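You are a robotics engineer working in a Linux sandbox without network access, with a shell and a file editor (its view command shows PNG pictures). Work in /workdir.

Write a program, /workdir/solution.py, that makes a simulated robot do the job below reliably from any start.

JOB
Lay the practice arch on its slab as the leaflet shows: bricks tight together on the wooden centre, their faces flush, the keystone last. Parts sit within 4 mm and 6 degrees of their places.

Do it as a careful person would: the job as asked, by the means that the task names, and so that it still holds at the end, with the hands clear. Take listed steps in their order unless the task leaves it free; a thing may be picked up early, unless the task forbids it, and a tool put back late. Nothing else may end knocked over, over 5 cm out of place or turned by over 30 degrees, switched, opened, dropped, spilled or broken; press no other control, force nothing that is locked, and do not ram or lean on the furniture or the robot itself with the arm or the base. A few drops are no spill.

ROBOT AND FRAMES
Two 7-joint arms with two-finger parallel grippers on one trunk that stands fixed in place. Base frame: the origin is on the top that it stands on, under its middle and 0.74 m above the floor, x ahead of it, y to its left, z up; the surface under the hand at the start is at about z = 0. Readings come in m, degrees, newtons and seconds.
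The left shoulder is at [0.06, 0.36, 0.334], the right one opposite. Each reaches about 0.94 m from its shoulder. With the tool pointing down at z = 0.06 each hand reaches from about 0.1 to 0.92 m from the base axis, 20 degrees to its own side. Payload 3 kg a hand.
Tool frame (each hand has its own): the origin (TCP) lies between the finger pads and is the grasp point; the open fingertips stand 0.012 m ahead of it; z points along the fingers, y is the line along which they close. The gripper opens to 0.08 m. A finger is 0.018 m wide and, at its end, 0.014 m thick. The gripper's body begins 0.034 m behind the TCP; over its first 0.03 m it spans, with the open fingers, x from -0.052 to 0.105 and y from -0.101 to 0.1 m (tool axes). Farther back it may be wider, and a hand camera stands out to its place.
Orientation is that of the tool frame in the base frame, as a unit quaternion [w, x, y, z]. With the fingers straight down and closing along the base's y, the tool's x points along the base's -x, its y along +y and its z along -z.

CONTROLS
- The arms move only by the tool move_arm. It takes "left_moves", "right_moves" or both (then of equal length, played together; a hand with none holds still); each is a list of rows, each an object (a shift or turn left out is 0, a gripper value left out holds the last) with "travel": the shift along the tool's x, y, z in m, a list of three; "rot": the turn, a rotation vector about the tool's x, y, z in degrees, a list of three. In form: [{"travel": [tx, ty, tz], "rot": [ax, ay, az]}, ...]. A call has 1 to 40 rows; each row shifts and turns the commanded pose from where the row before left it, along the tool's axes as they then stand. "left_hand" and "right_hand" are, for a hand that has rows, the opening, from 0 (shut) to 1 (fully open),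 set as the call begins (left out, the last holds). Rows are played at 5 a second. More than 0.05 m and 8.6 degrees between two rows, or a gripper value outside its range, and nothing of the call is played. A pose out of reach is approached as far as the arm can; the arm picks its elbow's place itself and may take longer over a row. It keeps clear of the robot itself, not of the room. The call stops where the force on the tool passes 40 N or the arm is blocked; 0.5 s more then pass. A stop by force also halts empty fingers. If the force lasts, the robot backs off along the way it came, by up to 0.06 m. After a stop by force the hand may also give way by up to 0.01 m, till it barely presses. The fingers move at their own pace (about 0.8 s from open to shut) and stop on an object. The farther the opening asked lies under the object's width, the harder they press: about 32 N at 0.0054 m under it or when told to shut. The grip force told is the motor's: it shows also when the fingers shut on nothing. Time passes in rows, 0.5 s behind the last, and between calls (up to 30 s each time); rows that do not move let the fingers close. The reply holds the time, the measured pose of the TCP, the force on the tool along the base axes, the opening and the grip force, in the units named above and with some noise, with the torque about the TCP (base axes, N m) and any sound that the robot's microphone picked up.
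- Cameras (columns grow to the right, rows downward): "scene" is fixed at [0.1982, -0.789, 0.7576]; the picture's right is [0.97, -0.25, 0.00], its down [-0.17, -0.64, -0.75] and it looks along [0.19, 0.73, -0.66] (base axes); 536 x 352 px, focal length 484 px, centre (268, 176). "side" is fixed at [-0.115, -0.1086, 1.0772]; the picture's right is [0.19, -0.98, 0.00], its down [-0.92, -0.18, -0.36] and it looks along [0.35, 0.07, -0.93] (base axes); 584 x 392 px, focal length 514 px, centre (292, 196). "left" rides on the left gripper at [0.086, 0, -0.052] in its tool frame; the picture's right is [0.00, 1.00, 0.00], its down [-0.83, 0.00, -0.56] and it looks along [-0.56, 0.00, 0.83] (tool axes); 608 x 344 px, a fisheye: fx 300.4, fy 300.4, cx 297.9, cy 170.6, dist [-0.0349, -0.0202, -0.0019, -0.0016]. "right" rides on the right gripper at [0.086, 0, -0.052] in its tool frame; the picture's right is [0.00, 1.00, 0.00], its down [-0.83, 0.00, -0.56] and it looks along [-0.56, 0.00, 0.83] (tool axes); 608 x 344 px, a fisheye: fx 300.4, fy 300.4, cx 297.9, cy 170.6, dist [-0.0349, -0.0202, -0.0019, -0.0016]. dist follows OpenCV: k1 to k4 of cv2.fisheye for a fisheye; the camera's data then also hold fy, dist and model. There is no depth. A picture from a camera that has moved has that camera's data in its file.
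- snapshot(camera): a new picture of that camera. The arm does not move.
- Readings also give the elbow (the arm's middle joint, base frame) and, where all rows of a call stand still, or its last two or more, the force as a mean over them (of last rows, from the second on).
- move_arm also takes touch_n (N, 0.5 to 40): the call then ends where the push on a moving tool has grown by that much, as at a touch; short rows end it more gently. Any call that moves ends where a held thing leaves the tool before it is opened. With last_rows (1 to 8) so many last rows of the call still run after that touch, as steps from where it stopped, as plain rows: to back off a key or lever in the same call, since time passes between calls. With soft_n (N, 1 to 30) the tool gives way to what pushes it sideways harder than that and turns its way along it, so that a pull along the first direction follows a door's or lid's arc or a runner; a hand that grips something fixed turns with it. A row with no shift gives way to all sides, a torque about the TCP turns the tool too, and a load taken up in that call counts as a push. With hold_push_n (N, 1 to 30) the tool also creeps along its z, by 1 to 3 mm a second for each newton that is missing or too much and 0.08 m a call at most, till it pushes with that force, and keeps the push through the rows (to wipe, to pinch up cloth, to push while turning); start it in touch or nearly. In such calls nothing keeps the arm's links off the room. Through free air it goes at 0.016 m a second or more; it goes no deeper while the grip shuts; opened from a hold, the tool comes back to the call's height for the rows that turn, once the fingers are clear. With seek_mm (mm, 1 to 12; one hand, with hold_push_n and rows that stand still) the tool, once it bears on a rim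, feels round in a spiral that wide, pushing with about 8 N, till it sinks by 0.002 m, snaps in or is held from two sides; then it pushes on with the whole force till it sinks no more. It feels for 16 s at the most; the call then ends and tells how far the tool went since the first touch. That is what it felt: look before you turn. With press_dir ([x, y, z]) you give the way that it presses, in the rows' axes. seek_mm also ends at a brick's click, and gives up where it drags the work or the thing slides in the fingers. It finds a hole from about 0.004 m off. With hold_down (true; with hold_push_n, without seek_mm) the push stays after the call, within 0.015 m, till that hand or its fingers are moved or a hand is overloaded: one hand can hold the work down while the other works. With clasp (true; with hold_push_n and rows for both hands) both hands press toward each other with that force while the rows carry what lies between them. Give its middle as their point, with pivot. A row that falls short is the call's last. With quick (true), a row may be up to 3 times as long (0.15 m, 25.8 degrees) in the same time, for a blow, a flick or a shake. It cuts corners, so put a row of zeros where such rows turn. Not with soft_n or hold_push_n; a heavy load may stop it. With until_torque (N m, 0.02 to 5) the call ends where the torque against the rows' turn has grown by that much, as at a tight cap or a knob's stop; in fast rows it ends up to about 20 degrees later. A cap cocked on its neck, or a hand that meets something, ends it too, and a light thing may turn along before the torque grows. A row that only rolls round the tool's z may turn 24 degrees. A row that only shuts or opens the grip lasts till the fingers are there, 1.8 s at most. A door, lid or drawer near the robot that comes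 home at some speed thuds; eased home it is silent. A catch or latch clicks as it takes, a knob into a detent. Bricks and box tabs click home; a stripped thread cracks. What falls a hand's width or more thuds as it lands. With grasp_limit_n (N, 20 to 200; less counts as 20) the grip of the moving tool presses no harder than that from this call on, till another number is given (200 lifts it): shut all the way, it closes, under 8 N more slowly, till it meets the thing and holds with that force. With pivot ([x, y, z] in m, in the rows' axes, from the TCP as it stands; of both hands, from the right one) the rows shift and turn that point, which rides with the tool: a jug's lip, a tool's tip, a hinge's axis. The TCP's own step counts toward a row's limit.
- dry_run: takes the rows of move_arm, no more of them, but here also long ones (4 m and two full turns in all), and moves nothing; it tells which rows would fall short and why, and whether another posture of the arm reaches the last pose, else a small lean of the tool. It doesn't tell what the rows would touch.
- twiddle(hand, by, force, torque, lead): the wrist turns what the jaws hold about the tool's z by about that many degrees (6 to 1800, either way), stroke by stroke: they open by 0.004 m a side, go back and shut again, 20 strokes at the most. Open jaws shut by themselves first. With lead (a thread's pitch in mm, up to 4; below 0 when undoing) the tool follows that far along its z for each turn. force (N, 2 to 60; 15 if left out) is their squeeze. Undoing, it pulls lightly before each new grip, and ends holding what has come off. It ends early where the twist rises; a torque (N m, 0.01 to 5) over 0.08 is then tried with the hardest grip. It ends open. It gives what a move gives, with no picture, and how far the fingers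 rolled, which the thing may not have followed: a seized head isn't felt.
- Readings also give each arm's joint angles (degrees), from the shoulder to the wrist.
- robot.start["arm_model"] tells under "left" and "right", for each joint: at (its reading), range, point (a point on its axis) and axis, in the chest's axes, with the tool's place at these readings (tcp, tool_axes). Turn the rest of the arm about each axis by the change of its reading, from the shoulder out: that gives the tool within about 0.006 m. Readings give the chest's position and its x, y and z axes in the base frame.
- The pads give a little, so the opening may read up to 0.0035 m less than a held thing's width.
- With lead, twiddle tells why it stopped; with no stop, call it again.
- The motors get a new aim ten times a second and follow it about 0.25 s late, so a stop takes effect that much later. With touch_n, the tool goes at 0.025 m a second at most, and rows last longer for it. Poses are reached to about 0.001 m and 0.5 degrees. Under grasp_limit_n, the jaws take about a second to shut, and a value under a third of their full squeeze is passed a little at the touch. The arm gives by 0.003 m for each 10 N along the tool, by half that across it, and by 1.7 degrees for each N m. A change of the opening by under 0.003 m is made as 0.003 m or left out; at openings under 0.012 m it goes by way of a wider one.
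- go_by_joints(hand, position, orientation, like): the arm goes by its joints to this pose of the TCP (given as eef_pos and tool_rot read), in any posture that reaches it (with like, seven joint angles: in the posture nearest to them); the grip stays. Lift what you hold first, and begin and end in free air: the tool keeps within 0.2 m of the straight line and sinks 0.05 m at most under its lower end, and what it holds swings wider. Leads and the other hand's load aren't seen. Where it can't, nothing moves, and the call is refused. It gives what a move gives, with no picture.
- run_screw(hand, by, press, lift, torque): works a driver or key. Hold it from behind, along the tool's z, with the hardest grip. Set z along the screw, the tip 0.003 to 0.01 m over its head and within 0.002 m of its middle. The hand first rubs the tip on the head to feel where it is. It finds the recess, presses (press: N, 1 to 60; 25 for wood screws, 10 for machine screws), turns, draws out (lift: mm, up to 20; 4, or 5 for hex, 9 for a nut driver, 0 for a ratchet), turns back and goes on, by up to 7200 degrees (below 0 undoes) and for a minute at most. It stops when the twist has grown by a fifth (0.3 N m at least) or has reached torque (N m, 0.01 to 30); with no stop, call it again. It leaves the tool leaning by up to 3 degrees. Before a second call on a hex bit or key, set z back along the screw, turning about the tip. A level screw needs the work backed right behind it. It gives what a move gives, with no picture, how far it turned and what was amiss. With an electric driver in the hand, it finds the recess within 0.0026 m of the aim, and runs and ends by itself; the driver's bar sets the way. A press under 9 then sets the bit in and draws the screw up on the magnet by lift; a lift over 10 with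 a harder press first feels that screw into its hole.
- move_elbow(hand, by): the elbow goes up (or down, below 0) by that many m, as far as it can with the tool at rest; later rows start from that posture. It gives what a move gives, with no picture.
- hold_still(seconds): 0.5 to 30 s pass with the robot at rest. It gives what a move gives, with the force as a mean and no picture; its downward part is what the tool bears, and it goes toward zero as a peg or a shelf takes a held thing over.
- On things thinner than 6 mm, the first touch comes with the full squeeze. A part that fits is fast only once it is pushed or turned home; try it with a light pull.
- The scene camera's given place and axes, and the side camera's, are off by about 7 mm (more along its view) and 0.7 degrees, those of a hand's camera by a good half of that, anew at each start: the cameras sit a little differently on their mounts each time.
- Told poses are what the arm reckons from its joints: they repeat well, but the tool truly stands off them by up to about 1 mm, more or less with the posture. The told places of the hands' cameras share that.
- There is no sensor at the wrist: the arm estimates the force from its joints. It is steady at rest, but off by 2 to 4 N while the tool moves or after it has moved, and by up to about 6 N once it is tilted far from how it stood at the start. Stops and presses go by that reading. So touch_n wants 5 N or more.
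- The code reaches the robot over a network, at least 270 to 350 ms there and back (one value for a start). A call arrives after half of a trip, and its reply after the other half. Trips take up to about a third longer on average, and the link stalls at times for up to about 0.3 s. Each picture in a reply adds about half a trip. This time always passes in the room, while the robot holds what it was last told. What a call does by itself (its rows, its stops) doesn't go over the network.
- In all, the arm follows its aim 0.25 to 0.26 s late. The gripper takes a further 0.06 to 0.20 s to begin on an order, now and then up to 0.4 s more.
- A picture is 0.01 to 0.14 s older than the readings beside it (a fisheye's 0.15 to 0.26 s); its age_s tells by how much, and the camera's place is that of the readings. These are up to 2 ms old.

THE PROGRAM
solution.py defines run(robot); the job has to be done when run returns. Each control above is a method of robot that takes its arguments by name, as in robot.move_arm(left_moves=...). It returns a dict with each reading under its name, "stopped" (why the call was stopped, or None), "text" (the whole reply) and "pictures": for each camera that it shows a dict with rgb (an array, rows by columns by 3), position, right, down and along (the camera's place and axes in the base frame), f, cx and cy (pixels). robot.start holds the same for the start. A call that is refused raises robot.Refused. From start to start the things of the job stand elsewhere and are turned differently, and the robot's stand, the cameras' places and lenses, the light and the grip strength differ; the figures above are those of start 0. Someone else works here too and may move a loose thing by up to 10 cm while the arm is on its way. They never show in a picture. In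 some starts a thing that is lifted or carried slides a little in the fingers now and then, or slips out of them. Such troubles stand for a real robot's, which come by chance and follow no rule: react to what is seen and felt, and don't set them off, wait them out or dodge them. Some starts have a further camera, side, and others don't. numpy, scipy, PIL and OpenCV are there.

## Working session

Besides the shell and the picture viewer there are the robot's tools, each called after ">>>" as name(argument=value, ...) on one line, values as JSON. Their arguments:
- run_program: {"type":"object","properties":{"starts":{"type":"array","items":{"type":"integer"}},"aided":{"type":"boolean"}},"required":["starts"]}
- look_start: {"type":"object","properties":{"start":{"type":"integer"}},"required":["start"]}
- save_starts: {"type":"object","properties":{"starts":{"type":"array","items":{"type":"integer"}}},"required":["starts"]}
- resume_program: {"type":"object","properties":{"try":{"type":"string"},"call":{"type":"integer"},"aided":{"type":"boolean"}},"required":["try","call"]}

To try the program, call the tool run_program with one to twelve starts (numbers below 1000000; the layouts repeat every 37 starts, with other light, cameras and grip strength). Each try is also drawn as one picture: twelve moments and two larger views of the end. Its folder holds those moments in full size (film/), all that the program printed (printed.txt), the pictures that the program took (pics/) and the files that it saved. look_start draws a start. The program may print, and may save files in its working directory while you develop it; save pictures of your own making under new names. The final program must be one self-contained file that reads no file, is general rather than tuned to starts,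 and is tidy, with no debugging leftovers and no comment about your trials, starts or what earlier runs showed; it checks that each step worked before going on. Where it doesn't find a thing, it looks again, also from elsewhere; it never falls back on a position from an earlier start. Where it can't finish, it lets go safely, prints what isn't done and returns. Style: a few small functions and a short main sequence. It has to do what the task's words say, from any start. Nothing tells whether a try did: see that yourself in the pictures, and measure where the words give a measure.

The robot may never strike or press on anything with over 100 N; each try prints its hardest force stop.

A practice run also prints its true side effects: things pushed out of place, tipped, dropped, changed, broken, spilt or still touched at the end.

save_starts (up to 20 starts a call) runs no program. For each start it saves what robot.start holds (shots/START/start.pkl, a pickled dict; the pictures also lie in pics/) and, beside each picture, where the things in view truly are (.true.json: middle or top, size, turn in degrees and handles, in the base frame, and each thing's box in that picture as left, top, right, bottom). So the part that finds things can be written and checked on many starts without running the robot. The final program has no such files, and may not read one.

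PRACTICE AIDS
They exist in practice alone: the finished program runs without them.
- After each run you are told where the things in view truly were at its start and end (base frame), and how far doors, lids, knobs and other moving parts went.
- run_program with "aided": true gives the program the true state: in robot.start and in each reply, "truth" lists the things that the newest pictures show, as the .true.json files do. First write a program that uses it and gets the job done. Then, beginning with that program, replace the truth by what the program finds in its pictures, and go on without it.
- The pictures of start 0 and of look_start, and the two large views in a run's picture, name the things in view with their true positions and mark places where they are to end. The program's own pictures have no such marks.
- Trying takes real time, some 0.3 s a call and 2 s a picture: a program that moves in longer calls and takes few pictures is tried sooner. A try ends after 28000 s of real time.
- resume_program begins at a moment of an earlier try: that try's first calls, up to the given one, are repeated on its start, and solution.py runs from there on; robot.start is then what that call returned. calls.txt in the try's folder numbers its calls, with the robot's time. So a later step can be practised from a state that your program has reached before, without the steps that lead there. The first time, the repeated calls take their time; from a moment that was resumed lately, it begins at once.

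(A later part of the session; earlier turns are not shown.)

>>> run_program(starts=[76,97,87,111,112,115,116,119,120,122,127,130], aided=true)

```text
start 76: the program ran to its end; ended at 1390 s after 715 calls; force stops 0; side effects: none; picture: runs/030_start76/film.png
truly, at the start (base frame, m): arch slab middle [0.352, -0.032, 0.045], turned -91.0 degrees; arch centre middle [0.465, -0.028, 0.034], turned -83.0 degrees; pier brick middle [0.421, 0.258, 0.017], turned -49.0 degrees; skewback middle [0.188, 0.274, 0.019], turned 51.0 degrees; pier brick middle [0.143, -0.218, 0.017], turned 157.0 degrees; skewback middle [0.475, -0.201, 0.019], turned 26.0 degrees; arch brick middle [0.336, 0.21, 0.028], turned -15.0 degrees; arch brick middle [0.45, 0.155, 0.028], turned -9.0 degrees; arch brick middle [0.208, 0.023, 0.028], turned 110.0 degrees; arch brick middle [0.214, -0.072, 0.028], turned 51.0 degrees; arch brick middle [0.382, -0.445, 0.028], turned -64.0 degrees; arch brick middle [0.31, -0.364, 0.028], turned 105.0 degrees; keystone middle [0.659, -0.205, 0.036], turned -59.0 degrees; leaflet middle [0.63, 0.083, 0.133], turned -90.0 degrees; filling collar middle [0.377, 0.41, 0.01], turned 0.0 degrees; wing nut middle [0.372, 0.505, 0.012], turned -10.0 degrees
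truly, at the end (base frame, m): arch slab middle [0.352, -0.032, 0.045], turned -91.0 degrees; arch centre middle [0.352, -0.03, 0.061], turned -90.0 degrees; pier brick middle [0.351, -0.153, 0.044], turned -91.0 degrees; skewback middle [0.352, 0.09, 0.08], turned 89.0 degrees; pier brick middle [0.353, 0.09, 0.044], turned 89.0 degrees; skewback middle [0.351, -0.152, 0.08], turned -91.0 degrees; arch brick middle [0.351, -0.063, 0.118], turned -91.0 degrees; arch brick middle [0.352, -0.12, 0.09], turned 89.0 degrees; arch brick middle [0.352, 0.001, 0.118], turned 89.0 degrees; arch brick middle [0.35, -0.093, 0.107], turned 89.0 degrees; arch brick middle [0.352, 0.058, 0.091], turned -91.0 degrees; arch brick middle [0.352, 0.032, 0.108], turned -91.0 degrees; keystone middle [0.352, -0.031, 0.13], turned 89.0 degrees; mould wall middle [0.467, 0.59, 0.025], turned 92.0 degrees; leaflet middle [0.641, 0.715, 0.133], turned -90.0 degrees; wing nut middle [0.372, 0.505, 0.012], turned -10.0 degrees
The arch is laid.
1 troubles: the brick is no longer where it was

start 97: the program ran to its end; ended at 1168 s after 650 calls; force stops 0; side effects: none; picture: runs/030_start97/film.png
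truly, at the start (base frame, m): arch slab middle [0.362, -0.525, 0.045], turned -90.0 degrees; arch centre middle [0.18, -0.524, 0.034], turned 47.0 degrees; pier brick middle [0.445, -0.287, 0.017], turned -163.0 degrees; skewback middle [0.228, -0.187, 0.019], turned -151.0 degrees; pier brick middle [0.139, -0.837, 0.017], turned 98.0 degrees; skewback middle [0.473, -0.857, 0.019], turned 164.0 degrees; arch brick middle [0.475, -0.447, 0.028], turned -98.0 degrees; arch brick middle [0.237, -0.4, 0.028], turned -81.0 degrees; arch brick middle [0.396, -0.202, 0.028], turned -7.0 degrees; arch brick middle [0.486, -0.723, 0.028], turned 69.0 degrees; arch brick middle [0.164, -0.66, 0.028], turned 178.0 degrees; arch brick middle [0.408, -0.76, 0.028], turned -173.0 degrees; keystone middle [0.242, -0.706, 0.036], turned -148.0 degrees; mould wall middle [0.467, 0.09, 0.025], turned 92.0 degrees; wing nut middle [0.372, 0.005, 0.012], turned -10.0 degrees; leaflet middle [0.641, 0.215, 0.133], turned -90.0 degrees
truly, at the end (base frame, m): arch slab middle [0.362, -0.525, 0.045], turned -90.0 degrees; arch centre middle [0.362, -0.525, 0.061], turned 90.0 degrees; pier brick middle [0.362, -0.404, 0.044], turned 90.0 degrees; skewback middle [0.363, -0.405, 0.08], turned 90.0 degrees; pier brick middle [0.363, -0.647, 0.044], turned -90.0 degrees; skewback middle [0.361, -0.647, 0.08], turned -89.0 degrees; arch brick middle [0.362, -0.558, 0.118], turned 90.0 degrees; arch brick middle [0.362, -0.494, 0.119], turned 90.0 degrees; arch brick middle [0.362, -0.436, 0.091], turned -90.0 degrees; arch brick middle [0.363, -0.615, 0.09], turned -90.0 degrees; arch brick middle [0.362, -0.463, 0.108], turned -90.0 degrees; arch brick middle [0.362, -0.588, 0.107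], turned -90.0 degrees; keystone middle [0.363, -0.526, 0.13], turned -90.0 degrees; leaflet middle [0.632, -0.527, 0.133], turned -91.0 degrees; cell cover middle [0.464, 0.515, 0.02], turned -93.0 degrees; cell cover middle [0.372, 0.518, 0.02], turned -89.0 degrees
The arch is laid.
2 troubles: the pier is no longer where it was; the pier does not sit right

start 87: the program ran to its end; ended at 1095 s after 502 calls; force stops 0; side effects: none; picture: runs/030_start87/film.png
truly, at the start (base frame, m): arch slab middle [0.22, 0.109, 0.045], turned -1.0 degrees; arch centre middle [0.485, -0.066, 0.034], turned -81.0 degrees; pier brick middle [0.503, 0.263, 0.017], turned -180.0 degrees; skewback middle [0.459, 0.158, 0.019], turned 96.0 degrees; pier brick middle [0.505, -0.34, 0.017], turned 136.0 degrees; skewback middle [0.327, -0.023, 0.019], turned 23.0 degrees; arch brick middle [0.255, -0.121, 0.028], turned -172.0 degrees; arch brick middle [0.24, 0.302, 0.028], turned 83.0 degrees; arch brick middle [0.371, 0.264, 0.028], turned -161.0 degrees; arch brick middle [0.102, -0.159, 0.028], turned 161.0 degrees; arch brick middle [0.231, -0.408, 0.028], turned 116.0 degrees; arch brick middle [0.262, -0.273, 0.028], turned 40.0 degrees; keystone middle [0.409, -0.197, 0.036], turned -142.0 degrees; leaflet middle [0.647, -0.021, 0.133], turned -89.0 degrees; filling collar middle [0.377, 0.41, 0.01], turned 0.0 degrees; wing nut middle [0.372, 0.505, 0.012], turned -10.0 degrees
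truly, at the end (base frame, m): arch slab middle [0.22, 0.109, 0.045], turned -1.0 degrees; arch centre middle [0.219, 0.108, 0.061], turned 179.0 degrees; pier brick middle [0.099, 0.111, 0.044], turned 179.0 degrees; skewback middle [0.341, 0.105, 0.08], turned -1.0 degrees; pier brick middle [0.341, 0.105, 0.044], turned -1.0 degrees; skewback middle [0.099, 0.111, 0.08], turned 178.0 degrees; arch brick middle [0.249, -0.083, 0.028], turned -172.0 degrees; arch brick middle [0.199, 0.307, 0.028], turned 83.0 degrees; arch brick middle [0.309, 0.106, 0.091], turned 179.0 degrees; arch brick middle [0.059, -0.152, 0.028], turned -175.0 degrees; arch brick middle [0.185, -0.311, 0.028], turned 161.0 degrees; arch brick middle [0.334, -0.366, 0.028], turned -67.0 degrees; keystone middle [0.409, -0.197, 0.036], turned -142.0 degrees; mould wall middle [0.467, 0.59, 0.025], turned 91.0 degrees; leaflet middle [0.641, 0.715, 0.133], turned -90.0 degrees; wing nut middle [0.372, 0.505, 0.012], turned -10.0 degrees
CRASH RuntimeError('dev abort: loop or time')
1 troubles: the pier has slipped from the fingers

start 111: the program ran to its end; ended at 1081 s after 578 calls; force stops 0; side effects: none; picture: runs/030_start111/film.png
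truly, at the start (base frame, m): arch slab middle [0.328, 0.003, 0.045], turned -91.0 degrees; arch centre middle [0.43, -0.122, 0.034], turned -87.0 degrees; pier brick middle [0.589, 0.313, 0.017], turned 80.0 degrees; skewback middle [0.108, 0.225, 0.019], turned -83.0 degrees; pier brick middle [0.489, -0.279, 0.017], turned -103.0 degrees; skewback middle [0.193, -0.101, 0.019], turned -49.0 degrees; arch brick middle [0.159, 0.039, 0.028], turned -56.0 degrees; arch brick middle [0.188, 0.183, 0.028], turned 3.0 degrees; arch brick middle [0.201, 0.303, 0.028], turned 158.0 degrees; arch brick middle [0.21, -0.187, 0.028], turned 78.0 degrees; arch brick middle [0.408, -0.298, 0.028], turned 49.0 degrees; arch brick middle [0.082, -0.211, 0.028], turned 142.0 degrees; keystone middle [0.467, -0.367, 0.036], turned 94.0 degrees; leaflet middle [0.622, 0.007, 0.133], turned -88.0 degrees
truly, at the end (base frame, m): arch slab middle [0.328, 0.003, 0.045], turned -91.0 degrees; arch centre middle [0.329, 0.003, 0.061], turned -91.0 degrees; pier brick middle [0.329, 0.125, 0.044], turned 89.0 degrees; skewback middle [0.329, 0.124, 0.08], turned 88.0 degrees; pier brick middle [0.328, -0.118, 0.044], turned -91.0 degrees; skewback middle [0.327, -0.118, 0.08], turned -91.0 degrees; arch brick middle [0.33, 0.065, 0.107], turned -91.0 degrees; arch brick middle [0.329, 0.092, 0.09], turned -91.0 degrees; arch brick middle [0.33, 0.035, 0.118], turned 89.0 degrees; arch brick middle [0.327, -0.086, 0.091], turned 89.0 degrees; arch brick middle [0.329, -0.059, 0.108], turned 89.0 degrees; arch brick middle [0.329, -0.029, 0.118], turned 89.0 degrees; keystone middle [0.331, 0.003, 0.13], turned -91.0 degrees; mould wall middle [0.467, 0.59, 0.025], turned 91.0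 degrees; leaflet middle [0.641, 0.715, 0.133], turned -90.0 degrees; wing nut middle [0.372, 0.505, 0.012], turned -10.0 degrees
The arch is laid.
1 troubles: the brick has slipped from the fingers

start 112: the program ran to its end; ended at 985 s after 542 calls; force stops 0; side effects: none; picture: runs/030_start112/film.png
truly, at the start (base frame, m): arch slab middle [0.364, -0.049, 0.045], turned -88.0 degrees; arch centre middle [0.468, -0.005, 0.034], turned -88.0 degrees; pier brick middle [0.487, 0.291, 0.017], turned 108.0 degrees; skewback middle [0.131, 0.026, 0.019], turned -22.0 degrees; pier brick middle [0.566, -0.305, 0.017], turned -126.0 degrees; skewback middle [0.453, -0.284, 0.019], turned 26.0 degrees; arch brick middle [0.215, 0.135, 0.028], turned 71.0 degrees; arch brick middle [0.344, 0.197, 0.028], turned 81.0 degrees; arch brick middle [0.221, 0.215, 0.028], turned 5.0 degrees; arch brick middle [0.222, -0.074, 0.028], turned -26.0 degrees; arch brick middle [0.24, 0.065, 0.028], turned -175.0 degrees; arch brick middle [0.122, -0.155, 0.028], turned 50.0 degrees; keystone middle [0.221, -0.233, 0.036], turned 4.0 degrees; leaflet middle [0.631, -0.027, 0.133], turned -92.0 degrees
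truly, at the end (base frame, m): arch slab middle [0.364, -0.049, 0.045], turned -88.0 degrees; arch centre middle [0.363, -0.05, 0.061], turned -88.0 degrees; pier brick middle [0.358, 0.072, 0.044], turned 93.0 degrees; skewback middle [0.368, -0.169, 0.08], turned -88.0 degrees; pier brick middle [0.369, -0.171, 0.044], turned -88.0 degrees; skewback middle [0.358, 0.072, 0.08], turned 92.0 degrees; arch brick middle [0.362, -0.018, 0.118], turned 92.0 degrees; arch brick middle [0.366, -0.111, 0.108], turned -88.0 degrees; arch brick middle [0.361, 0.013, 0.107], turned -88.0 degrees; arch brick middle [0.368, -0.138, 0.091], turned 92.0 degrees; arch brick middle [0.359, 0.04, 0.09], turned -88.0 degrees; arch brick middle [0.366, -0.081, 0.118], turned 92.0 degrees; keystone middle [0.364, -0.049, 0.13], turned 92.0 degrees; mould wall middle [0.467, 0.59, 0.025], turned 91.0 degrees; leaflet middle [0.641, 0.715, 0.133], turned -90.0 degrees; wing nut middle [0.372, 0.505, 0.012], turned -10.0 degrees
The arch is laid.
2 troubles: the pier does not sit right; the brick is no longer where it was

start 115: the program ran to its end; ended at 1654 s after 882 calls; force stops 0; side effects: none; picture: runs/030_start115/film.png
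truly, at the start (base frame, m): arch slab middle [0.354, -0.115, 0.045], turned -87.0 degrees; arch centre middle [0.306, -0.402, 0.034], turned -94.0 degrees; pier brick middle [0.403, 0.183, 0.017], turned -1.0 degrees; skewback middle [0.106, 0.186, 0.019], turned -114.0 degrees; pier brick middle [0.466, -0.34, 0.017], turned -180.0 degrees; skewback middle [0.206, -0.345, 0.019], turned -30.0 degrees; arch brick middle [0.217, 0.178, 0.028], turned 136.0 degrees; arch brick middle [0.193, -0.201, 0.028], turned -124.0 degrees; arch brick middle [0.521, 0.063, 0.028], turned 109.0 degrees; arch brick middle [0.218, -0.03, 0.028], turned 68.0 degrees; arch brick middle [0.482, -0.512, 0.028], turned -118.0 degrees; arch brick middle [0.153, -0.475, 0.028], turned 55.0 degrees; keystone middle [0.493, -0.243, 0.036], turned 35.0 degrees; leaflet middle [0.646, -0.224, 0.133], turned -90.0 degrees; filling collar middle [0.377, 0.31, 0.01], turned 0.0 degrees; wing nut middle [0.372, 0.405, 0.012], turned -10.0 degrees
truly, at the end (base frame, m): arch slab middle [0.354, -0.115, 0.045], turned -87.0 degrees; arch centre middle [0.355, -0.114, 0.061], turned -87.0 degrees; pier brick middle [0.361, -0.235, 0.044], turned -88.0 degrees; skewback middle [0.36, -0.235, 0.08], turned -87.0 degrees; pier brick middle [0.349, 0.007, 0.044], turned 93.0 degrees; skewback middle [0.349, 0.007, 0.08], turned 93.0 degrees; arch brick middle [0.35, -0.025, 0.09], turned 93.0 degrees; arch brick middle [0.359, -0.203, 0.091], turned -87.0 degrees; arch brick middle [0.355, -0.147, 0.118], turned 93.0 degrees; arch brick middle [0.357, -0.177, 0.108], turned 93.0 degrees; arch brick middle [0.352, -0.052, 0.107], turned 93.0 degrees; arch brick middle [0.354, -0.082, 0.118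], turned 92.0 degrees; keystone middle [0.355, -0.114, 0.13], turned 92.0 degrees; leaflet middle [0.641, 0.615, 0.133], turned -90.0 degrees; mould wall middle [0.467, 0.49, 0.025], turned 92.0 degrees; mould plate middle [0.352, 0.615, 0.049], turned -90.0 degrees
The arch is laid.
6 troubles: the pier does not sit right; the skewback has slipped from the fingers; the brick has slipped from the fingers; the brick is no longer where it was; the brick is not held as planned

start 116: the program ran to its end; ended at 1101 s after 618 calls; force stops 0; side effects: none; picture: runs/030_start116/film.png
truly, at the start (base frame, m): arch slab middle [0.344, -0.052, 0.045], turned -90.0 degrees; arch centre middle [0.464, -0.036, 0.034], turned -98.0 degrees; pier brick middle [0.401, 0.205, 0.017], turned 147.0 degrees; skewback middle [0.077, 0.188, 0.019], turned -37.0 degrees; pier brick middle [0.459, -0.348, 0.017], turned -90.0 degrees; skewback middle [0.215, -0.407, 0.019], turned 67.0 degrees; arch brick middle [0.201, 0.127, 0.028], turned 151.0 degrees; arch brick middle [0.173, -0.099, 0.028], turned -17.0 degrees; arch brick middle [0.268, 0.266, 0.028], turned 170.0 degrees; arch brick middle [0.364, -0.373, 0.028], turned 82.0 degrees; arch brick middle [0.243, -0.124, 0.028], turned 179.0 degrees; arch brick middle [0.202, -0.23, 0.028], turned 178.0 degrees; keystone middle [0.269, -0.277, 0.036], turned -162.0 degrees; leaflet middle [0.621, -0.087, 0.133], turned -87.0 degrees
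truly, at the end (base frame, m): arch slab middle [0.344, -0.052, 0.045], turned -90.0 degrees; arch centre middle [0.345, -0.05, 0.061], turned -89.0 degrees; pier brick middle [0.342, 0.07, 0.044], turned 91.0 degrees; skewback middle [0.343, 0.07, 0.08], turned 90.0 degrees; pier brick middle [0.346, -0.173, 0.044], turned -90.0 degrees; skewback middle [0.345, -0.174, 0.08], turned -90.0 degrees; arch brick middle [0.343, 0.012, 0.108], turned 90.0 degrees; arch brick middle [0.343, -0.114, 0.107], turned 91.0 degrees; arch brick middle [0.344, 0.039, 0.091], turned 90.0 degrees; arch brick middle [0.343, -0.083, 0.118], turned -89.0 degrees; arch brick middle [0.344, -0.141, 0.089], turned 91.0 degrees; arch brick middle [0.344, -0.019, 0.118], turned 90.0 degrees; keystone middle [0.343, -0.052, 0.13], turned -89.0 degrees; mould wall middle [0.467, 0.59, 0.025], turned 91.0 degrees; leaflet middle [0.641, 0.715, 0.133], turned -90.0 degrees; wing nut middle [0.372, 0.505, 0.012], turned -10.0 degrees
The arch is laid.
0 troubles:

start 119: the program ran to its end; ended at 1088 s after 611 calls; force stops 0; side effects: none; picture: runs/030_start119/film.png
truly, at the start (base frame, m): arch slab middle [0.329, -0.053, 0.045], turned -89.0 degrees; arch centre middle [0.454, -0.082, 0.034], turned 80.0 degrees; pier brick middle [0.374, 0.214, 0.017], turned 75.0 degrees; skewback middle [0.477, 0.105, 0.019], turned -153.0 degrees; pier brick middle [0.238, -0.293, 0.017], turned 67.0 degrees; skewback middle [0.226, -0.443, 0.019], turned -112.0 degrees; arch brick middle [0.214, 0.284, 0.028], turned -128.0 degrees; arch brick middle [0.126, -0.009, 0.028], turned -167.0 degrees; arch brick middle [0.472, 0.25, 0.028], turned 74.0 degrees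; arch brick middle [0.543, -0.4, 0.028], turned 140.0 degrees; arch brick middle [0.445, -0.375, 0.028], turned -136.0 degrees; arch brick middle [0.188, -0.166, 0.028], turned -90.0 degrees; keystone middle [0.204, -0.098, 0.036], turned -178.0 degrees; leaflet middle [0.641, 0.057, 0.133], turned -91.0 degrees
truly, at the end (base frame, m): arch slab middle [0.329, -0.053, 0.045], turned -89.0 degrees; arch centre middle [0.328, -0.053, 0.061], turned 91.0 degrees; pier brick middle [0.325, 0.067, 0.044], turned 91.0 degrees; skewback middle [0.325, 0.068, 0.08], turned 91.0 degrees; pier brick middle [0.333, -0.175, 0.044], turned -89.0 degrees; skewback middle [0.332, -0.175, 0.08], turned -89.0 degrees; arch brick middle [0.33, -0.086, 0.118], turned 91.0 degrees; arch brick middle [0.33, -0.116, 0.107], turned -89.0 degrees; arch brick middle [0.327, 0.009, 0.108], turned 91.0 degrees; arch brick middle [0.325, 0.036, 0.09], turned 91.0 degrees; arch brick middle [0.328, -0.021, 0.118], turned -89.0 degrees; arch brick middle [0.331, -0.143, 0.09], turned 91.0 degrees; keystone middle [0.328, -0.054, 0.13], turned 91.0 degrees; mould wall middle [0.467, 0.59, 0.025], turned 91.0 degrees; leaflet middle [0.641, 0.715, 0.133], turned -90.0 degrees; wing nut middle [0.372, 0.505, 0.012], turned -10.0 degrees
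The arch is laid.
1 troubles: the brick is no longer where it was

start 120: the program ran to its end; ended at 881 s after 506 calls; force stops 0; side effects: none; picture: runs/030_start120/film.png
truly, at the start (base frame, m): arch slab middle [0.362, 0.075, 0.045], turned -90.0 degrees; arch centre middle [0.474, 0.122, 0.034], turned -95.0 degrees; pier brick middle [0.374, 0.411, 0.017], turned -65.0 degrees; skewback middle [0.188, 0.061, 0.019], turned -39.0 degrees; pier brick middle [0.402, -0.291, 0.017], turned -17.0 degrees; skewback middle [0.388, -0.193, 0.019], turned -1.0 degrees; arch brick middle [0.29, 0.39, 0.028], turned -153.0 degrees; arch brick middle [0.161, 0.165, 0.028], turned -60.0 degrees; arch brick middle [0.47, 0.274, 0.028], turned -140.0 degrees; arch brick middle [0.18, -0.248, 0.028], turned 50.0 degrees; arch brick middle [0.481, -0.051, 0.028], turned -26.0 degrees; arch brick middle [0.13, -0.037, 0.028], turned -31.0 degrees; keystone middle [0.233, -0.15, 0.036], turned -22.0 degrees; leaflet middle [0.635, 0.05, 0.133], turned -93.0 degrees; filling collar middle [0.377, 0.51, 0.01], turned 0.0 degrees; wing nut middle [0.372, 0.605, 0.012], turned -10.0 degrees
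truly, at the end (base frame, m): arch slab middle [0.362, 0.075, 0.045], turned -90.0 degrees; arch centre middle [0.362, 0.076, 0.061], turned -90.0 degrees; pier brick middle [0.362, -0.047, 0.044], turned -90.0 degrees; skewback middle [0.361, 0.196, 0.08], turned 90.0 degrees; pier brick middle [0.361, 0.197, 0.044], turned 90.0 degrees; skewback middle [0.361, -0.047, 0.08], turned -90.0 degrees; arch brick middle [0.362, 0.108, 0.118], turned 90.0 degrees; arch brick middle [0.361, 0.165, 0.091], turned -90.0 degrees; arch brick middle [0.362, -0.014, 0.09], turned -90.0 degrees; arch brick middle [0.361, 0.042, 0.118], turned 90.0 degrees; arch brick middle [0.36, 0.138, 0.108], turned 90.0 degrees; arch brick middle [0.36, 0.012, 0.107], turned 90.0 degrees; keystone middle [0.362, 0.076, 0.13], turned -90.0 degrees; mould wall middle [0.467, 0.69, 0.025], turned 92.0 degrees; filling collar middle [0.377, 0.51, 0.01], turned 0.0 degrees; wing nut middle [0.372, 0.605, 0.012], turned -10.0 degrees
The arch is laid.
0 troubles:

start 122: the program ran to its end; ended at 892 s after 514 calls; force stops 0; side effects: none; picture: runs/030_start122/film.png
truly, at the start (base frame, m): arch slab middle [0.375, -0.001, 0.045], turned -92.0 degrees; arch centre middle [0.498, 0.078, 0.034], turned -88.0 degrees; pier brick middle [0.42, 0.27, 0.017], turned 70.0 degrees; skewback middle [0.108, 0.13, 0.019], turned 46.0 degrees; pier brick middle [0.228, -0.406, 0.017], turned -145.0 degrees; skewback middle [0.463, -0.381, 0.019], turned 151.0 degrees; arch brick middle [0.165, -0.026, 0.028], turned 102.0 degrees; arch brick middle [0.316, 0.236, 0.028], turned -101.0 degrees; arch brick middle [0.296, 0.31, 0.028], turned 37.0 degrees; arch brick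 middle [0.137, -0.099, 0.028], turned -66.0 degrees; arch brick middle [0.272, 0.146, 0.028], turned 6.0 degrees; arch brick middle [0.428, -0.268, 0.028], turned -165.0 degrees; keystone middle [0.25, 0.001, 0.036], turned 46.0 degrees; leaflet middle [0.649, -0.016, 0.133], turned -91.0 degrees; filling collar middle [0.377, 0.41, 0.01], turned 0.0 degrees
truly, at the end (base frame, m): arch slab middle [0.375, -0.001, 0.045], turned -92.0 degrees; arch centre middle [0.376, 0.0, 0.061], turned -92.0 degrees; pier brick middle [0.372, -0.122, 0.044], turned -92.0 degrees; skewback middle [0.372, -0.122, 0.08], turned -92.0 degrees; pier brick middle [0.379, 0.121, 0.044], turned 88.0 degrees; skewback middle [0.38, 0.121, 0.08], turned 88.0 degrees; arch brick middle [0.374, -0.032, 0.118], turned 88.0 degrees; arch brick middle [0.378, 0.062, 0.108], turned 88.0 degrees; arch brick middle [0.378, 0.089, 0.091], turned -92.0 degrees; arch brick middle [0.372, -0.09, 0.09], turned 88.0 degrees; arch brick middle [0.374, -0.063, 0.107], turned 88.0 degrees; arch brick middle [0.376, 0.032, 0.118], turned -92.0 degrees; keystone middle [0.376, 0.0, 0.13], turned 88.0 degrees; mould wall middle [0.467, 0.59, 0.025], turned 92.0 degrees; leaflet middle [0.641, 0.715, 0.133], turned -90.0 degrees; wing nut middle [0.372, 0.505, 0.012], turned -10.0 degrees
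The arch is laid.
0 troubles:

start 127: the program ran to its end; ended at 1337 s after 736 calls; force stops 0; side effects: none; picture: runs/030_start127/film.png
truly, at the start (base frame, m): arch slab middle [0.362, 0.025, 0.045], turned -90.0 degrees; arch centre middle [0.148, -0.164, 0.034], turned 120.0 degrees; pier brick middle [0.226, 0.319, 0.017], turned -114.0 degrees; skewback middle [0.375, 0.297, 0.019], turned 118.0 degrees; pier brick middle [0.266, -0.281, 0.017], turned -73.0 degrees; skewback middle [0.482, -0.137, 0.019], turned 171.0 degrees; arch brick middle [0.492, 0.083, 0.028], turned 111.0 degrees; arch brick middle [0.232, 0.13, 0.028], turned 101.0 degrees; arch brick middle [0.12, 0.073, 0.028], turned 93.0 degrees; arch brick middle [0.395, -0.189, 0.028], turned 84.0 degrees; arch brick middle [0.361, -0.32, 0.028], turned -119.0 degrees; arch brick middle [0.464, -0.237, 0.028], turned -155.0 degrees; keystone middle [0.465, -0.035, 0.036], turned 47.0 degrees; leaflet middle [0.646, 0.009, 0.133], turned -88.0 degrees; filling collar middle [0.377, 0.46, 0.01], turned 0.0 degrees; wing nut middle [0.372, 0.555, 0.012], turned -10.0 degrees
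truly, at the end (base frame, m): arch slab middle [0.362, 0.025, 0.045], turned -90.0 degrees; arch centre middle [0.361, 0.026, 0.061], turned 90.0 degrees; pier brick middle [0.362, -0.096, 0.044], turned -91.0 degrees; skewback middle [0.361, -0.096, 0.08], turned -90.0 degrees; pier brick middle [0.361, 0.147, 0.044], turned 90.0 degrees; skewback middle [0.361, 0.147, 0.08], turned 89.0 degrees; arch brick middle [0.362, -0.006, 0.118], turned 90.0 degrees; arch brick middle [0.362, -0.037, 0.107], turned 90.0 degrees; arch brick middle [0.362, 0.088, 0.108], turned -90.0 degrees; arch brick middle [0.361, -0.063, 0.09], turned -90.0 degrees; arch brick middle [0.362, 0.058, 0.118], turned -90.0 degrees; arch brick middle [0.361, 0.115, 0.091], turned 90.0 degrees; keystone middle [0.361, 0.027, 0.13], turned 90.0 degrees; mould wall middle [0.467, 0.64, 0.025], turned 91.0 degrees; wing nut middle [0.372, 0.555, 0.012], turned -10.0 degrees; filling collar middle [0.377, 0.46, 0.01], turned 0.0 degrees
The arch is laid.
4 troubles: the centre has slipped from the fingers; the skewback has slipped from the fingers; the brick has slipped from the fingers

start 130: the program ran to its end; ended at 960 s after 542 calls; force stops 0; side effects: none; picture: runs/030_start130/film.png
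truly, at the start (base frame, m): arch slab middle [0.349, -0.05, 0.045], turned -93.0 degrees; arch centre middle [0.479, 0.134, 0.034], turned 74.0 degrees; pier brick middle [0.519, 0.287, 0.017], turned -174.0 degrees; skewback middle [0.323, 0.257, 0.019], turned -102.0 degrees; pier brick middle [0.279, -0.39, 0.017], turned -64.0 degrees; skewback middle [0.473, -0.186, 0.019], turned -108.0 degrees; arch brick middle [0.087, 0.052, 0.028], turned -34.0 degrees; arch brick middle [0.19, 0.123, 0.028], turned -121.0 degrees; arch brick middle [0.093, 0.183, 0.028], turned -148.0 degrees; arch brick middle [0.201, -0.203, 0.028], turned -31.0 degrees; arch brick middle [0.132, -0.063, 0.028], turned -126.0 degrees; arch brick middle [0.232, -0.056, 0.028], turned 53.0 degrees; keystone middle [0.47, -0.383, 0.036], turned 76.0 degrees; leaflet middle [0.639, -0.071, 0.133], turned -90.0 degrees
truly, at the end (base frame, m): arch slab middle [0.349, -0.05, 0.045], turned -93.0 degrees; arch centre middle [0.349, -0.049, 0.061], turned 87.0 degrees; pier brick middle [0.355, 0.071, 0.044], turned 87.0 degrees; skewback middle [0.356, 0.071, 0.08], turned 87.0 degrees; pier brick middle [0.343, -0.171, 0.044], turned -93.0 degrees; skewback middle [0.343, -0.171, 0.08], turned -93.0 degrees; arch brick middle [0.346, -0.111, 0.108], turned 87.0 degrees; arch brick middle [0.355, 0.04, 0.091], turned 87.0 degrees; arch brick middle [0.352, -0.017, 0.118], turned 87.0 degrees; arch brick middle [0.347, -0.081, 0.118], turned 87.0 degrees; arch brick middle [0.345, -0.139, 0.09], turned -93.0 degrees; arch brick middle [0.352, 0.013, 0.108], turned 87.0 degrees; keystone middle [0.35, -0.049, 0.13], turned 87.0 degrees; mould wall middle [0.467, 0.59, 0.025], turned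 92.0 degrees; leaflet middle [0.641, 0.715, 0.133], turned -90.0 degrees; wing nut middle [0.372, 0.505, 0.012], turned -10.0 degrees
The arch is laid.
0 troubles:
```

```bash
cd /workdir; python knocks.py 030 | cut -c1-420; sh lg.sh 030_start87 0 999 170 | tail -42; tail -3 runs/030_start87/log.txt
```

```text
030_start111 | v47 brick [.187,.186,.028] t0 d3 
       v46 brick has slipped from the fingers
030_start112 | v49 brick [.129,.156,.028] t0 d89 
       v30 pier does not sit right; v49 brick is no longer where it was
030_start115 | v43 skewback [.104,.183,.019] t0 d4; v70 brick [.435,-.051,.023] t90 d111; v81 brick [.252,.043,.028] t0 d81; v88 brick [.113,-.103,.016] t84 d127; v102 brick [.427,-.489,.023] t90 d60 
       v30 pier does not sit right; v42 skewback has slipped from the fingers; v69 brick has slipped from the fingers; v81 brick is no longer where it was; v87 brick has slipped from the fingers; v101 brick is not held as planned
030_start116 |  
       
030_start119 | v79 brick [.515,-.309,.028] t0 d95 
       v79 brick is no longer where it was
030_start120 |  
       
030_start122 |  
       
030_start127 | v12 centre [.14,-.16,.034] t0 d9; v31 skewback [.367,.301,.019] t0 d9; v80 brick [.212,-.283,.023] t90 d154 
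       v11 centre has slipped from the fingers; v30 skewback has slipped from the fingers; v52 skewback has slipped from the fingers; v79 brick has slipped from the fingers
030_start130 |  
       
030_start76 | v26 pier [.119,-.197,.017] t0 d32; v31 pier [.091,-.175,.017] t0 d36; v36 pier [.125,-.193,.017] t0 d7; v60 skewback [.091,.166,.019] t0 d145; v92 brick [.245,.068,.028] t0 d58 
       v92 brick is no longer where it was
030_start87 | v20 pier [.503,-.346,.017] t0 d6; v60 brick [.261,-.162,.028] t0 d41; v65 brick [.212,-.371,.028] t0 d42; v70 brick [.059,-.152,.028] t0 d44; v75 brick [.325,-.388,.028] t0 d96; v80 brick [.199,.307,.028] t0 d41; v85 brick [.249,-.083,.028] t0 d38; v90 brick [.185,-.311,.028] t0 d66; v90 brick [.334,-.366,.028] t0 d24 
       v19 pier has slipped from the fingers
030_start97 | v10 cell cover [.375,.425,.02] t0 d93; v32 pier [.466,-.341,.017] t0 d58 
       v32 pier is no longer where it was; v42 pier does not sit right
c2 v-1 PLAN none
c51 v9 PLAN right centre [.485 -.067 0] -> [.22 .108 .027] centre 0 1.4 [0 0 50] [0 -8] x AXISy rest 0 skew 0
c81 v16 PLAN right pier [.504 -.342 0] -> [.34 .105 .028] pier 1 5.7 [4 0 31] [0 16] x AXISy rest 0 skew 0
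c96 v19 STOP right stopped (right hand): the held thing left the tool[-1.8, -0.2, -0.3] w 0.0 []
c96 v19 TROUBLE the pier has slipped from the fingers
c113 v22 found [(pier, ([ 0.503, -0.348, 0.017]), ([0., 0., 1.]))] gone [] missing []
c113 v22 PLAN right pier [.503 -.348 0] -> [.34 .105 .028] pier 1 5.7 [4 0 31] [0 16] x AXISy rest 0 skew 0
c148 v29 PLAN right pier [.502 .262 0] -> [.099 .111 .028] pier -1 14.0 [4 0 31] [0 0] x AXISy rest 0 skew 0
c186 v36 PLAN right skewback [.458 .157 0] -> [.341 .104 .061] skewback 1 .3 [10 0 26] [0 -8] x AXISy rest 0 skew 0
c223 v43 PLAN right skewback [.327 -.024 0] -> [.098 .112 .062] skewback -1 14.0 [10 0 33] [0 16] x AXISy rest 0 skew 0
c260 v50 PLAN right brick [.371 .264 0] -> [.291 .104 .07] brick 3 1.0 [0 0 40] [0 8] x AXISy rest 0 skew 0
c293 v57 PLAN right brick [.254 -.122 0] -> [.26 -.162 0] None 3.7 [-0 36 24] [-25 0] x AXISx rest 0 skew 0
c320 v62 found [(brick, ([ 0.26 , -0.163, 0.027]), ([0., 0., 1.]))] gone [] missing []
c320 v62 PLAN right brick [.231 -.408 .001] -> [.213 -.373 .001] None 8.6 [29 0 23] [0 -45] x AXISy rest 0 skew 0
c347 v67 found [(brick, ([ 0.212, -0.371, 0.027]), ([0., 0., 1.]))] gone [] missing []
c347 v67 PLAN left brick [.101 -.16 .001] -> [.063 -.147 .001] None 16.5 [29 0 23] [-15 -24] x AXISy rest 0 skew 0
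c380 v72 found [(brick, ([ 0.058, -0.154, 0.027]), ([0., 0., 1.]))] gone [] missing []
c380 v72 PLAN left brick [.262 -.273 .001] -> [.351 -.381 .001] None 20.3 [0 36 23] [0 0] x AXISy rest 0 skew 0
c397 v74 NOTE refused go_by_joints it found no way there; nothing moved [ 45 -25 -60 120 -20 85 -45]
c415 v77 found [(brick, ([ 0.325, -0.388, 0.028]), ([0., 0., 1.]))] gone [] missing []
c415 v77 PLAN right brick [.239 .301 0] -> [.2 .306 0] None 3.6 [-0 -36 24] [25 0] x AXISx rest 0 skew 0
c445 v82 found [(brick, ([0.199, 0.306, 0.027]), ([0., 0., 1.]))] gone [] missing []
c445 v82 PLAN left brick [.261 -.163 .001] -> [.249 -.084 .001] None 6.2 [-0 -36 23] [25 -0] x AXISx rest 0 skew 0
c467 v85 NOTE posture [ 85 -3 -19 132 0 82 44] [ 72 -3 -6 132 0 82 44]
c473 v87 RELEASED brick (0.4 -0.1 0.0 | 0.1 -0.3 0.2) ('brick', -2) [1.90e-01 4.02e+02] 0.02 False
c473 v87 RELEASED brick (0.4 0.1 -0.2 | -0.0 -0.4 -0.4) ('brick', -1) [1.90e-01 3.69e+02] 0.02 False
c473 v87 found [(brick, ([ 0.248, -0.084, 0.027]), ([0., 0., 1.]))] gone [] missing []
c473 v87 PLAN right brick [.212 -.371 .001] -> [.222 -.231 .001] None 39.6 [27 -7 23] [-14 -35] x AXISy rest 0 skew 0
c502 v92 refit brick (0.0 0.0 0.0 | 0.0 0.0 -0.0) rating 0.07 vis 282 FAILED z 0.0
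c502 v92 found [(brick, ([ 0.184, -0.312, 0.028]), ([0., 0., 1.])), (brick, ([ 0.334, -0.368, 0.027]), ([0., 0., 1.]))] gone [brick] missing []
c502 v92 PLAN right brick [.058 -.153 .001] -> [.041 -.19 .001] None 25.3 [7 34 23] [-16 -48] x AXISy rest 0 skew 0
c502 v92 CRASH Traceback (most recent call last):
c502 v92 real 6124 cpu 3937 MB 242
RuntimeError: dev abort: loop or time

1094.4 c502 v92 real 6124 cpu 3937 MB 242
```

```bash
cd /workdir && for s in 97 112 115; do echo == $s; n=$(grep -n "does not sit" runs/030_start$s/log.txt | head -1 | cut -d: -f1); sed -n "$((n-7)),$((n+14))p" runs/030_start$s/log.txt | grep -v "route\|  mv" | sed 's/  */ /g' | cut -c1-170; done
```

```text
== 97
 447.4 c231 v41 SEATED pier (0.7 0.3 -0.4 | -0.1 0.0 -0.1) (0, 0, 0) True
 452.3 c235 v42 truth pier brick [0.362, -0.404, 0.044] 90.0 0
 452.3 c235 v42 refit slab (0.0 -0.1 0.5 | -0.0 0.0 0.0) rating 0.82 vis 237 z 1.1
 452.3 c235 v42 RELEASED pier (-0.2 -0.2 -0.1 | 0.1 -0.9 -0.6) ('pier', -1) [ 0.49 85. ] 0.33 False
 452.3 c235 v42 TROUBLE the pier does not sit right
 471.0 c249 v45 refit keystone (0.1 0.2 0.1 | 0.0 0.0 -0.3) rating 0.63 vis 130 z 0.1
 471.0 c249 v45 refit brick (0.1 0.3 0.2 | -0.0 -0.0 0.0) rating 0.77 vis 318 z 1.1
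 471.0 c249 v45 refit brick (0.9 0.9 0.4 | -0.0 0.0 0.6) rating 0.75 vis 254 z 0.4
 471.0 c249 v45 refit brick (0.0 0.2 0.5 | -0.0 -0.0 0.1) rating 0.75 vis 287 z 1.3
 471.0 c249 v45 refit slab (-0.6 0.0 0.1 | 0.0 -0.1 0.0) rating 0.73 vis 1200 z 1.2
 471.0 c249 v45 refit slab (-0.0 -0.0 0.0 | 0.0 -0.0 -0.0) rating 0.73 vis 1198 z 1.2
 471.0 c249 v45 RELEASED centre (0.5 0.2 0.4 | 0.3 -0.5 -0.5) ('centre', 0) [ 0.7 634. ] 0.98 True
 471.0 c249 v45 found [] gone [] missing []
 471.0 c249 v45 PLAN right skewback [ 0.473 -0.858 0. ] -> [ 0.363 -0.646 0.062] ('skewback', 1) cost 1.6 grasp [10. 0. 26.] lean/pitch [ 0. -0.] x AXISy rest 0 skew 0
 480.7 c254 v46 refit skewback (-1.2 -0.1 0.8 | 0.0 -0.0 0.0) rating 0.84 vis 196 z 0.8
== 112
 284.2 c154 v29 SEATED pier (0.3 0.1 -0.5 | -0.1 0.3 -0.0) (0, 0, 0) True
 289.4 c158 v30 truth pier brick [0.369, -0.171, 0.044] -88.0 0
 289.4 c158 v30 refit slab (0.2 -0.1 0.2 | 0.0 -0.0 0.0) rating 0.79 vis 366 z 0.8
 289.4 c158 v30 RELEASED pier (-0.3 0.5 -0.2 | 0.0 -0.9 -0.4) ('pier', 1) [ 0.5 134. ] 0.33 False
 289.4 c158 v30 TROUBLE the pier does not sit right
 310.2 c172 v33 refit skewback (-0.4 0.9 0.7 | -0.0 -0.0 -0.3) rating 0.80 vis 518 z 0.7
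 310.2 c172 v33 refit brick (-0.1 -0.1 -0.0 | 0.0 0.0 -0.1) rating 0.77 vis 272 z -0.0
 310.2 c172 v33 refit brick (-0.0 -0.2 0.6 | -0.0 -0.0 -0.4) rating 0.74 vis 262 z 0.6
 310.2 c172 v33 refit brick (-0.1 -0.6 1.0 | 0.0 -0.0 -0.1) rating 0.78 vis 156 z 1.0
 310.2 c172 v33 refit keystone (0.2 -0.1 0.1 | -0.0 -0.0 -0.0) rating 0.83 vis 231 z 0.1
 310.2 c172 v33 refit brick (0.2 0.7 0.0 | 0.0 -0.0 -0.1) rating 0.70 vis 102 z 0.0
 310.2 c172 v33 refit skewback (-0.1 -1.1 0.6 | 0.0 -0.0 1.1) rating 0.74 vis 346 z 0.6
 310.2 c172 v33 refit slab (0.8 0.3 -0.1 | 0.0 0.0 0.2) rating 0.71 vis 1213 z 0.7
 310.2 c172 v33 refit slab (0.0 -0.0 -0.0 | 0.0 0.0 0.0) rating 0.71 vis 1212 z 0.7
 310.2 c172 v33 RELEASED centre (0.6 -0.2 0.7 | 0.6 -0.8 0.0) ('centre', 0) [ 0.63 564. ] 0.94 True
 310.2 c172 v33 found [] gone [] missing []
== 115
 297.4 c170 v29 SEATED pier (-0.3 0.4 -0.8 | 0.2 0.1 0.0) (0, 0, 0) True
 302.6 c174 v30 truth pier brick [0.349, 0.007, 0.044] 93.0 0
 302.6 c174 v30 refit slab (0.8 0.1 0.3 | -0.0 -0.0 -0.0) rating 0.86 vis 153 z 0.7
 302.6 c174 v30 RELEASED pier (0.5 -0.2 0.2 | -0.0 -0.1 0.1) ('pier', -1) [ 0.45 131. ] 0.33 False
 302.6 c174 v30 TROUBLE the pier does not sit right
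 321.2 c188 v33 refit keystone (0.2 1.5 1.5 | -0.0 -0.0 0.1) rating 0.81 vis 324 z 1.5
 321.2 c188 v33 refit brick (0.4 0.5 0.7 | 0.0 0.0 0.1) rating 0.79 vis 190 z 0.7
 321.2 c188 v33 refit skewback (0.2 -1.1 0.1 | -0.0 0.0 -0.1) rating 0.77 vis 188 z 0.1
 321.2 c188 v33 refit brick (0.1 0.5 0.9 | 0.0 -0.0 0.0) rating 0.78 vis 256 z 0.9
 321.2 c188 v33 refit brick (-1.4 -0.3 0.9 | 0.0 -0.0 0.9) rating 0.76 vis 154 z 0.9
 321.2 c188 v33 refit slab (1.1 0.3 0.2 | 0.0 0.1 0.2) rating 0.76 vis 1160 z 0.9
 321.2 c188 v33 refit slab (0.0 -0.0 0.0 | 0.0 0.0 0.0) rating 0.76 vis 1161 z 0.9
 321.2 c188 v33 RELEASED centre (0.2 1.1 0.1 | -0.0 0.3 0.1) ('centre', 0) [ 0.68 527. ] 0.98 True
 321.2 c188 v33 found [] gone [] missing []
 321.2 c188 v33 PLAN left skewback [ 0.207 -0.346 0. ] -> [0.348 0.007 0.062] ('skewback', -1) cost 5.3 grasp [22. 0. 33.] lean/pitch [ 0. -16.] x AXISy rest 0 skew 0
```

```bash
cd /workdir; ls; ls src; wc -l src/*; sh lg.sh 030_start87 2>&1 | head -80
```

```text
base_explore.py
build.sh
built.py
cal18.pkl
cases.pkl
cases.py
chk.py
dev.py
exp.txt
exp2.txt
exp3.txt
exp4.txt
exp5.txt
exp6.txt
exp7.txt
final.sh
final_v8.py
handfit.py
k2.py
kin.py
knocks.py
laid.pkl
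laid2.pkl
lay.py
lg.sh
meas.npy
meas.py
mem.log
mkstock.py
montage.py
o1.txt
o2.txt
pics
raw.sh
resite.py
runs
seq.py
shots
solution.py
src
src_v1
src_v2
src_v3
src_v4
src_v5
src_v6
src_v7
src_v8
src_v9
start0
stocks.pkl
sub.py
survey_old.py
t1.py
t10.py
t11.py
t12.py
t13.py
t14.py
t15.py
t16.py
t17.py
t18.py
t19.py
t2.py
t20.py
t21.py
t22.py
t23.py
t24.py
t25.py
t26.py
t27.py
t28.py
t29.py
t3.py
t30.py
t31.py
t32.py
t33.py
t34.py
t35.py
t36.py
t37.py
t38.py
t39.py
t4.py
t40.py
t41.py
t42.py
t43.py
t44.py
t45.py
t46.py
t5.py
t6.py
t7.py
t8.py
t9.py
truthlib.py
v
a_geometry.py
b_vision.py
c_arm.py
d_plan.py
e_job.py
zz_debug.txt
  266 src/a_geometry.py
  320 src/b_vision.py
  295 src/c_arm.py
  275 src/d_plan.py
  429 src/e_job.py
  190 src/zz_debug.txt
 1775 total
c2 v-1 PLAN none
c51 v9 PLAN right centre [.485 -.067 0] -> [.22 .108 .027] centre 0 1.4 [0 0 50] [0 -8] x AXISy rest 0 skew 0
c81 v16 PLAN right pier [.504 -.342 0] -> [.34 .105 .028] pier 1 5.7 [4 0 31] [0 16] x AXISy rest 0 skew 0
c96 v19 STOP right stopped (right hand): the held thing left the tool[-1.8, -0.2, -0.3] w 0.0 []
c96 v19 TROUBLE the pier has slipped from the fingers
c113 v22 found [(pier, ([ 0.503, -0.348, 0.017]), ([0., 0., 1.]))] gone [] missing []
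c113 v22 PLAN right pier [.503 -.348 0] -> [.34 .105 .028] pier 1 5.7 [4 0 31] [0 16] x AXISy rest 0 skew 0
c148 v29 PLAN right pier [.502 .262 0] -> [.099 .111 .028] pier -1 14.0 [4 0 31] [0 0] x AXISy rest 0 skew 0
c186 v36 PLAN right skewback [.458 .157 0] -> [.341 .104 .061] skewback 1 .3 [10 0 26] [0 -8] x AXISy rest 0 skew 0
c223 v43 PLAN right skewback [.327 -.024 0] -> [.098 .112 .062] skewback -1 14.0 [10 0 33] [0 16] x AXISy rest 0 skew 0
c260 v50 PLAN right brick [.371 .264 0] -> [.291 .104 .07] brick 3 1.0 [0 0 40] [0 8] x AXISy rest 0 skew 0
c293 v57 PLAN right brick [.254 -.122 0] -> [.26 -.162 0] None 3.7 [-0 36 24] [-25 0] x AXISx rest 0 skew 0
c320 v62 found [(brick, ([ 0.26 , -0.163, 0.027]), ([0., 0., 1.]))] gone [] missing []
c320 v62 PLAN right brick [.231 -.408 .001] -> [.213 -.373 .001] None 8.6 [29 0 23] [0 -45] x AXISy rest 0 skew 0
c347 v67 found [(brick, ([ 0.212, -0.371, 0.027]), ([0., 0., 1.]))] gone [] missing []
c347 v67 PLAN left brick [.101 -.16 .001] -> [.063 -.147 .001] None 16.5 [29 0 23] [-15 -24] x AXISy rest 0 skew 0
c380 v72 found [(brick, ([ 0.058, -0.154, 0.027]), ([0., 0., 1.]))] gone [] missing []
c380 v72 PLAN left brick [.262 -.273 .001] -> [.351 -.381 .001] None 20.3 [0 36 23] [0 0] x AXISy rest 0 skew 0
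c397 v74 NOTE refused go_by_joints it found no way there; nothing moved [ 45 -25 -60 120 -20 85 -45]
c415 v77 found [(brick, ([ 0.325, -0.388, 0.028]), ([0., 0., 1.]))] gone [] missing []
c415 v77 PLAN right brick [.239 .301 0] -> [.2 .306 0] None 3.6 [-0 -36 24] [25 0] x AXISx rest 0 skew 0
c445 v82 found [(brick, ([0.199, 0.306, 0.027]), ([0., 0., 1.]))] gone [] missing []
c445 v82 PLAN left brick [.261 -.163 .001] -> [.249 -.084 .001] None 6.2 [-0 -36 23] [25 -0] x AXISx rest 0 skew 0
c467 v85 NOTE posture [ 85 -3 -19 132 0 82 44] [ 72 -3 -6 132 0 82 44]
c473 v87 RELEASED brick (0.4 -0.1 0.0 | 0.1 -0.3 0.2) ('brick', -2) [1.90e-01 4.02e+02] 0.02 False
c473 v87 RELEASED brick (0.4 0.1 -0.2 | -0.0 -0.4 -0.4) ('brick', -1) [1.90e-01 3.69e+02] 0.02 False
c473 v87 found [(brick, ([ 0.248, -0.084, 0.027]), ([0., 0., 1.]))] gone [] missing []
c473 v87 PLAN right brick [.212 -.371 .001] -> [.222 -.231 .001] None 39.6 [27 -7 23] [-14 -35] x AXISy rest 0 skew 0
c502 v92 refit brick (0.0 0.0 0.0 | 0.0 0.0 -0.0) rating 0.07 vis 282 FAILED z 0.0
c502 v92 found [(brick, ([ 0.184, -0.312, 0.028]), ([0., 0., 1.])), (brick, ([ 0.334, -0.368, 0.027]), ([0., 0., 1.]))] gone [brick] missing []
c502 v92 PLAN right brick [.058 -.153 .001] -> [.041 -.19 .001] None 25.3 [7 34 23] [-16 -48] x AXISy rest 0 skew 0
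c502 v92 CRASH Traceback (most recent call last):
c502 v92 real 6124 cpu 3937 MB 242
```

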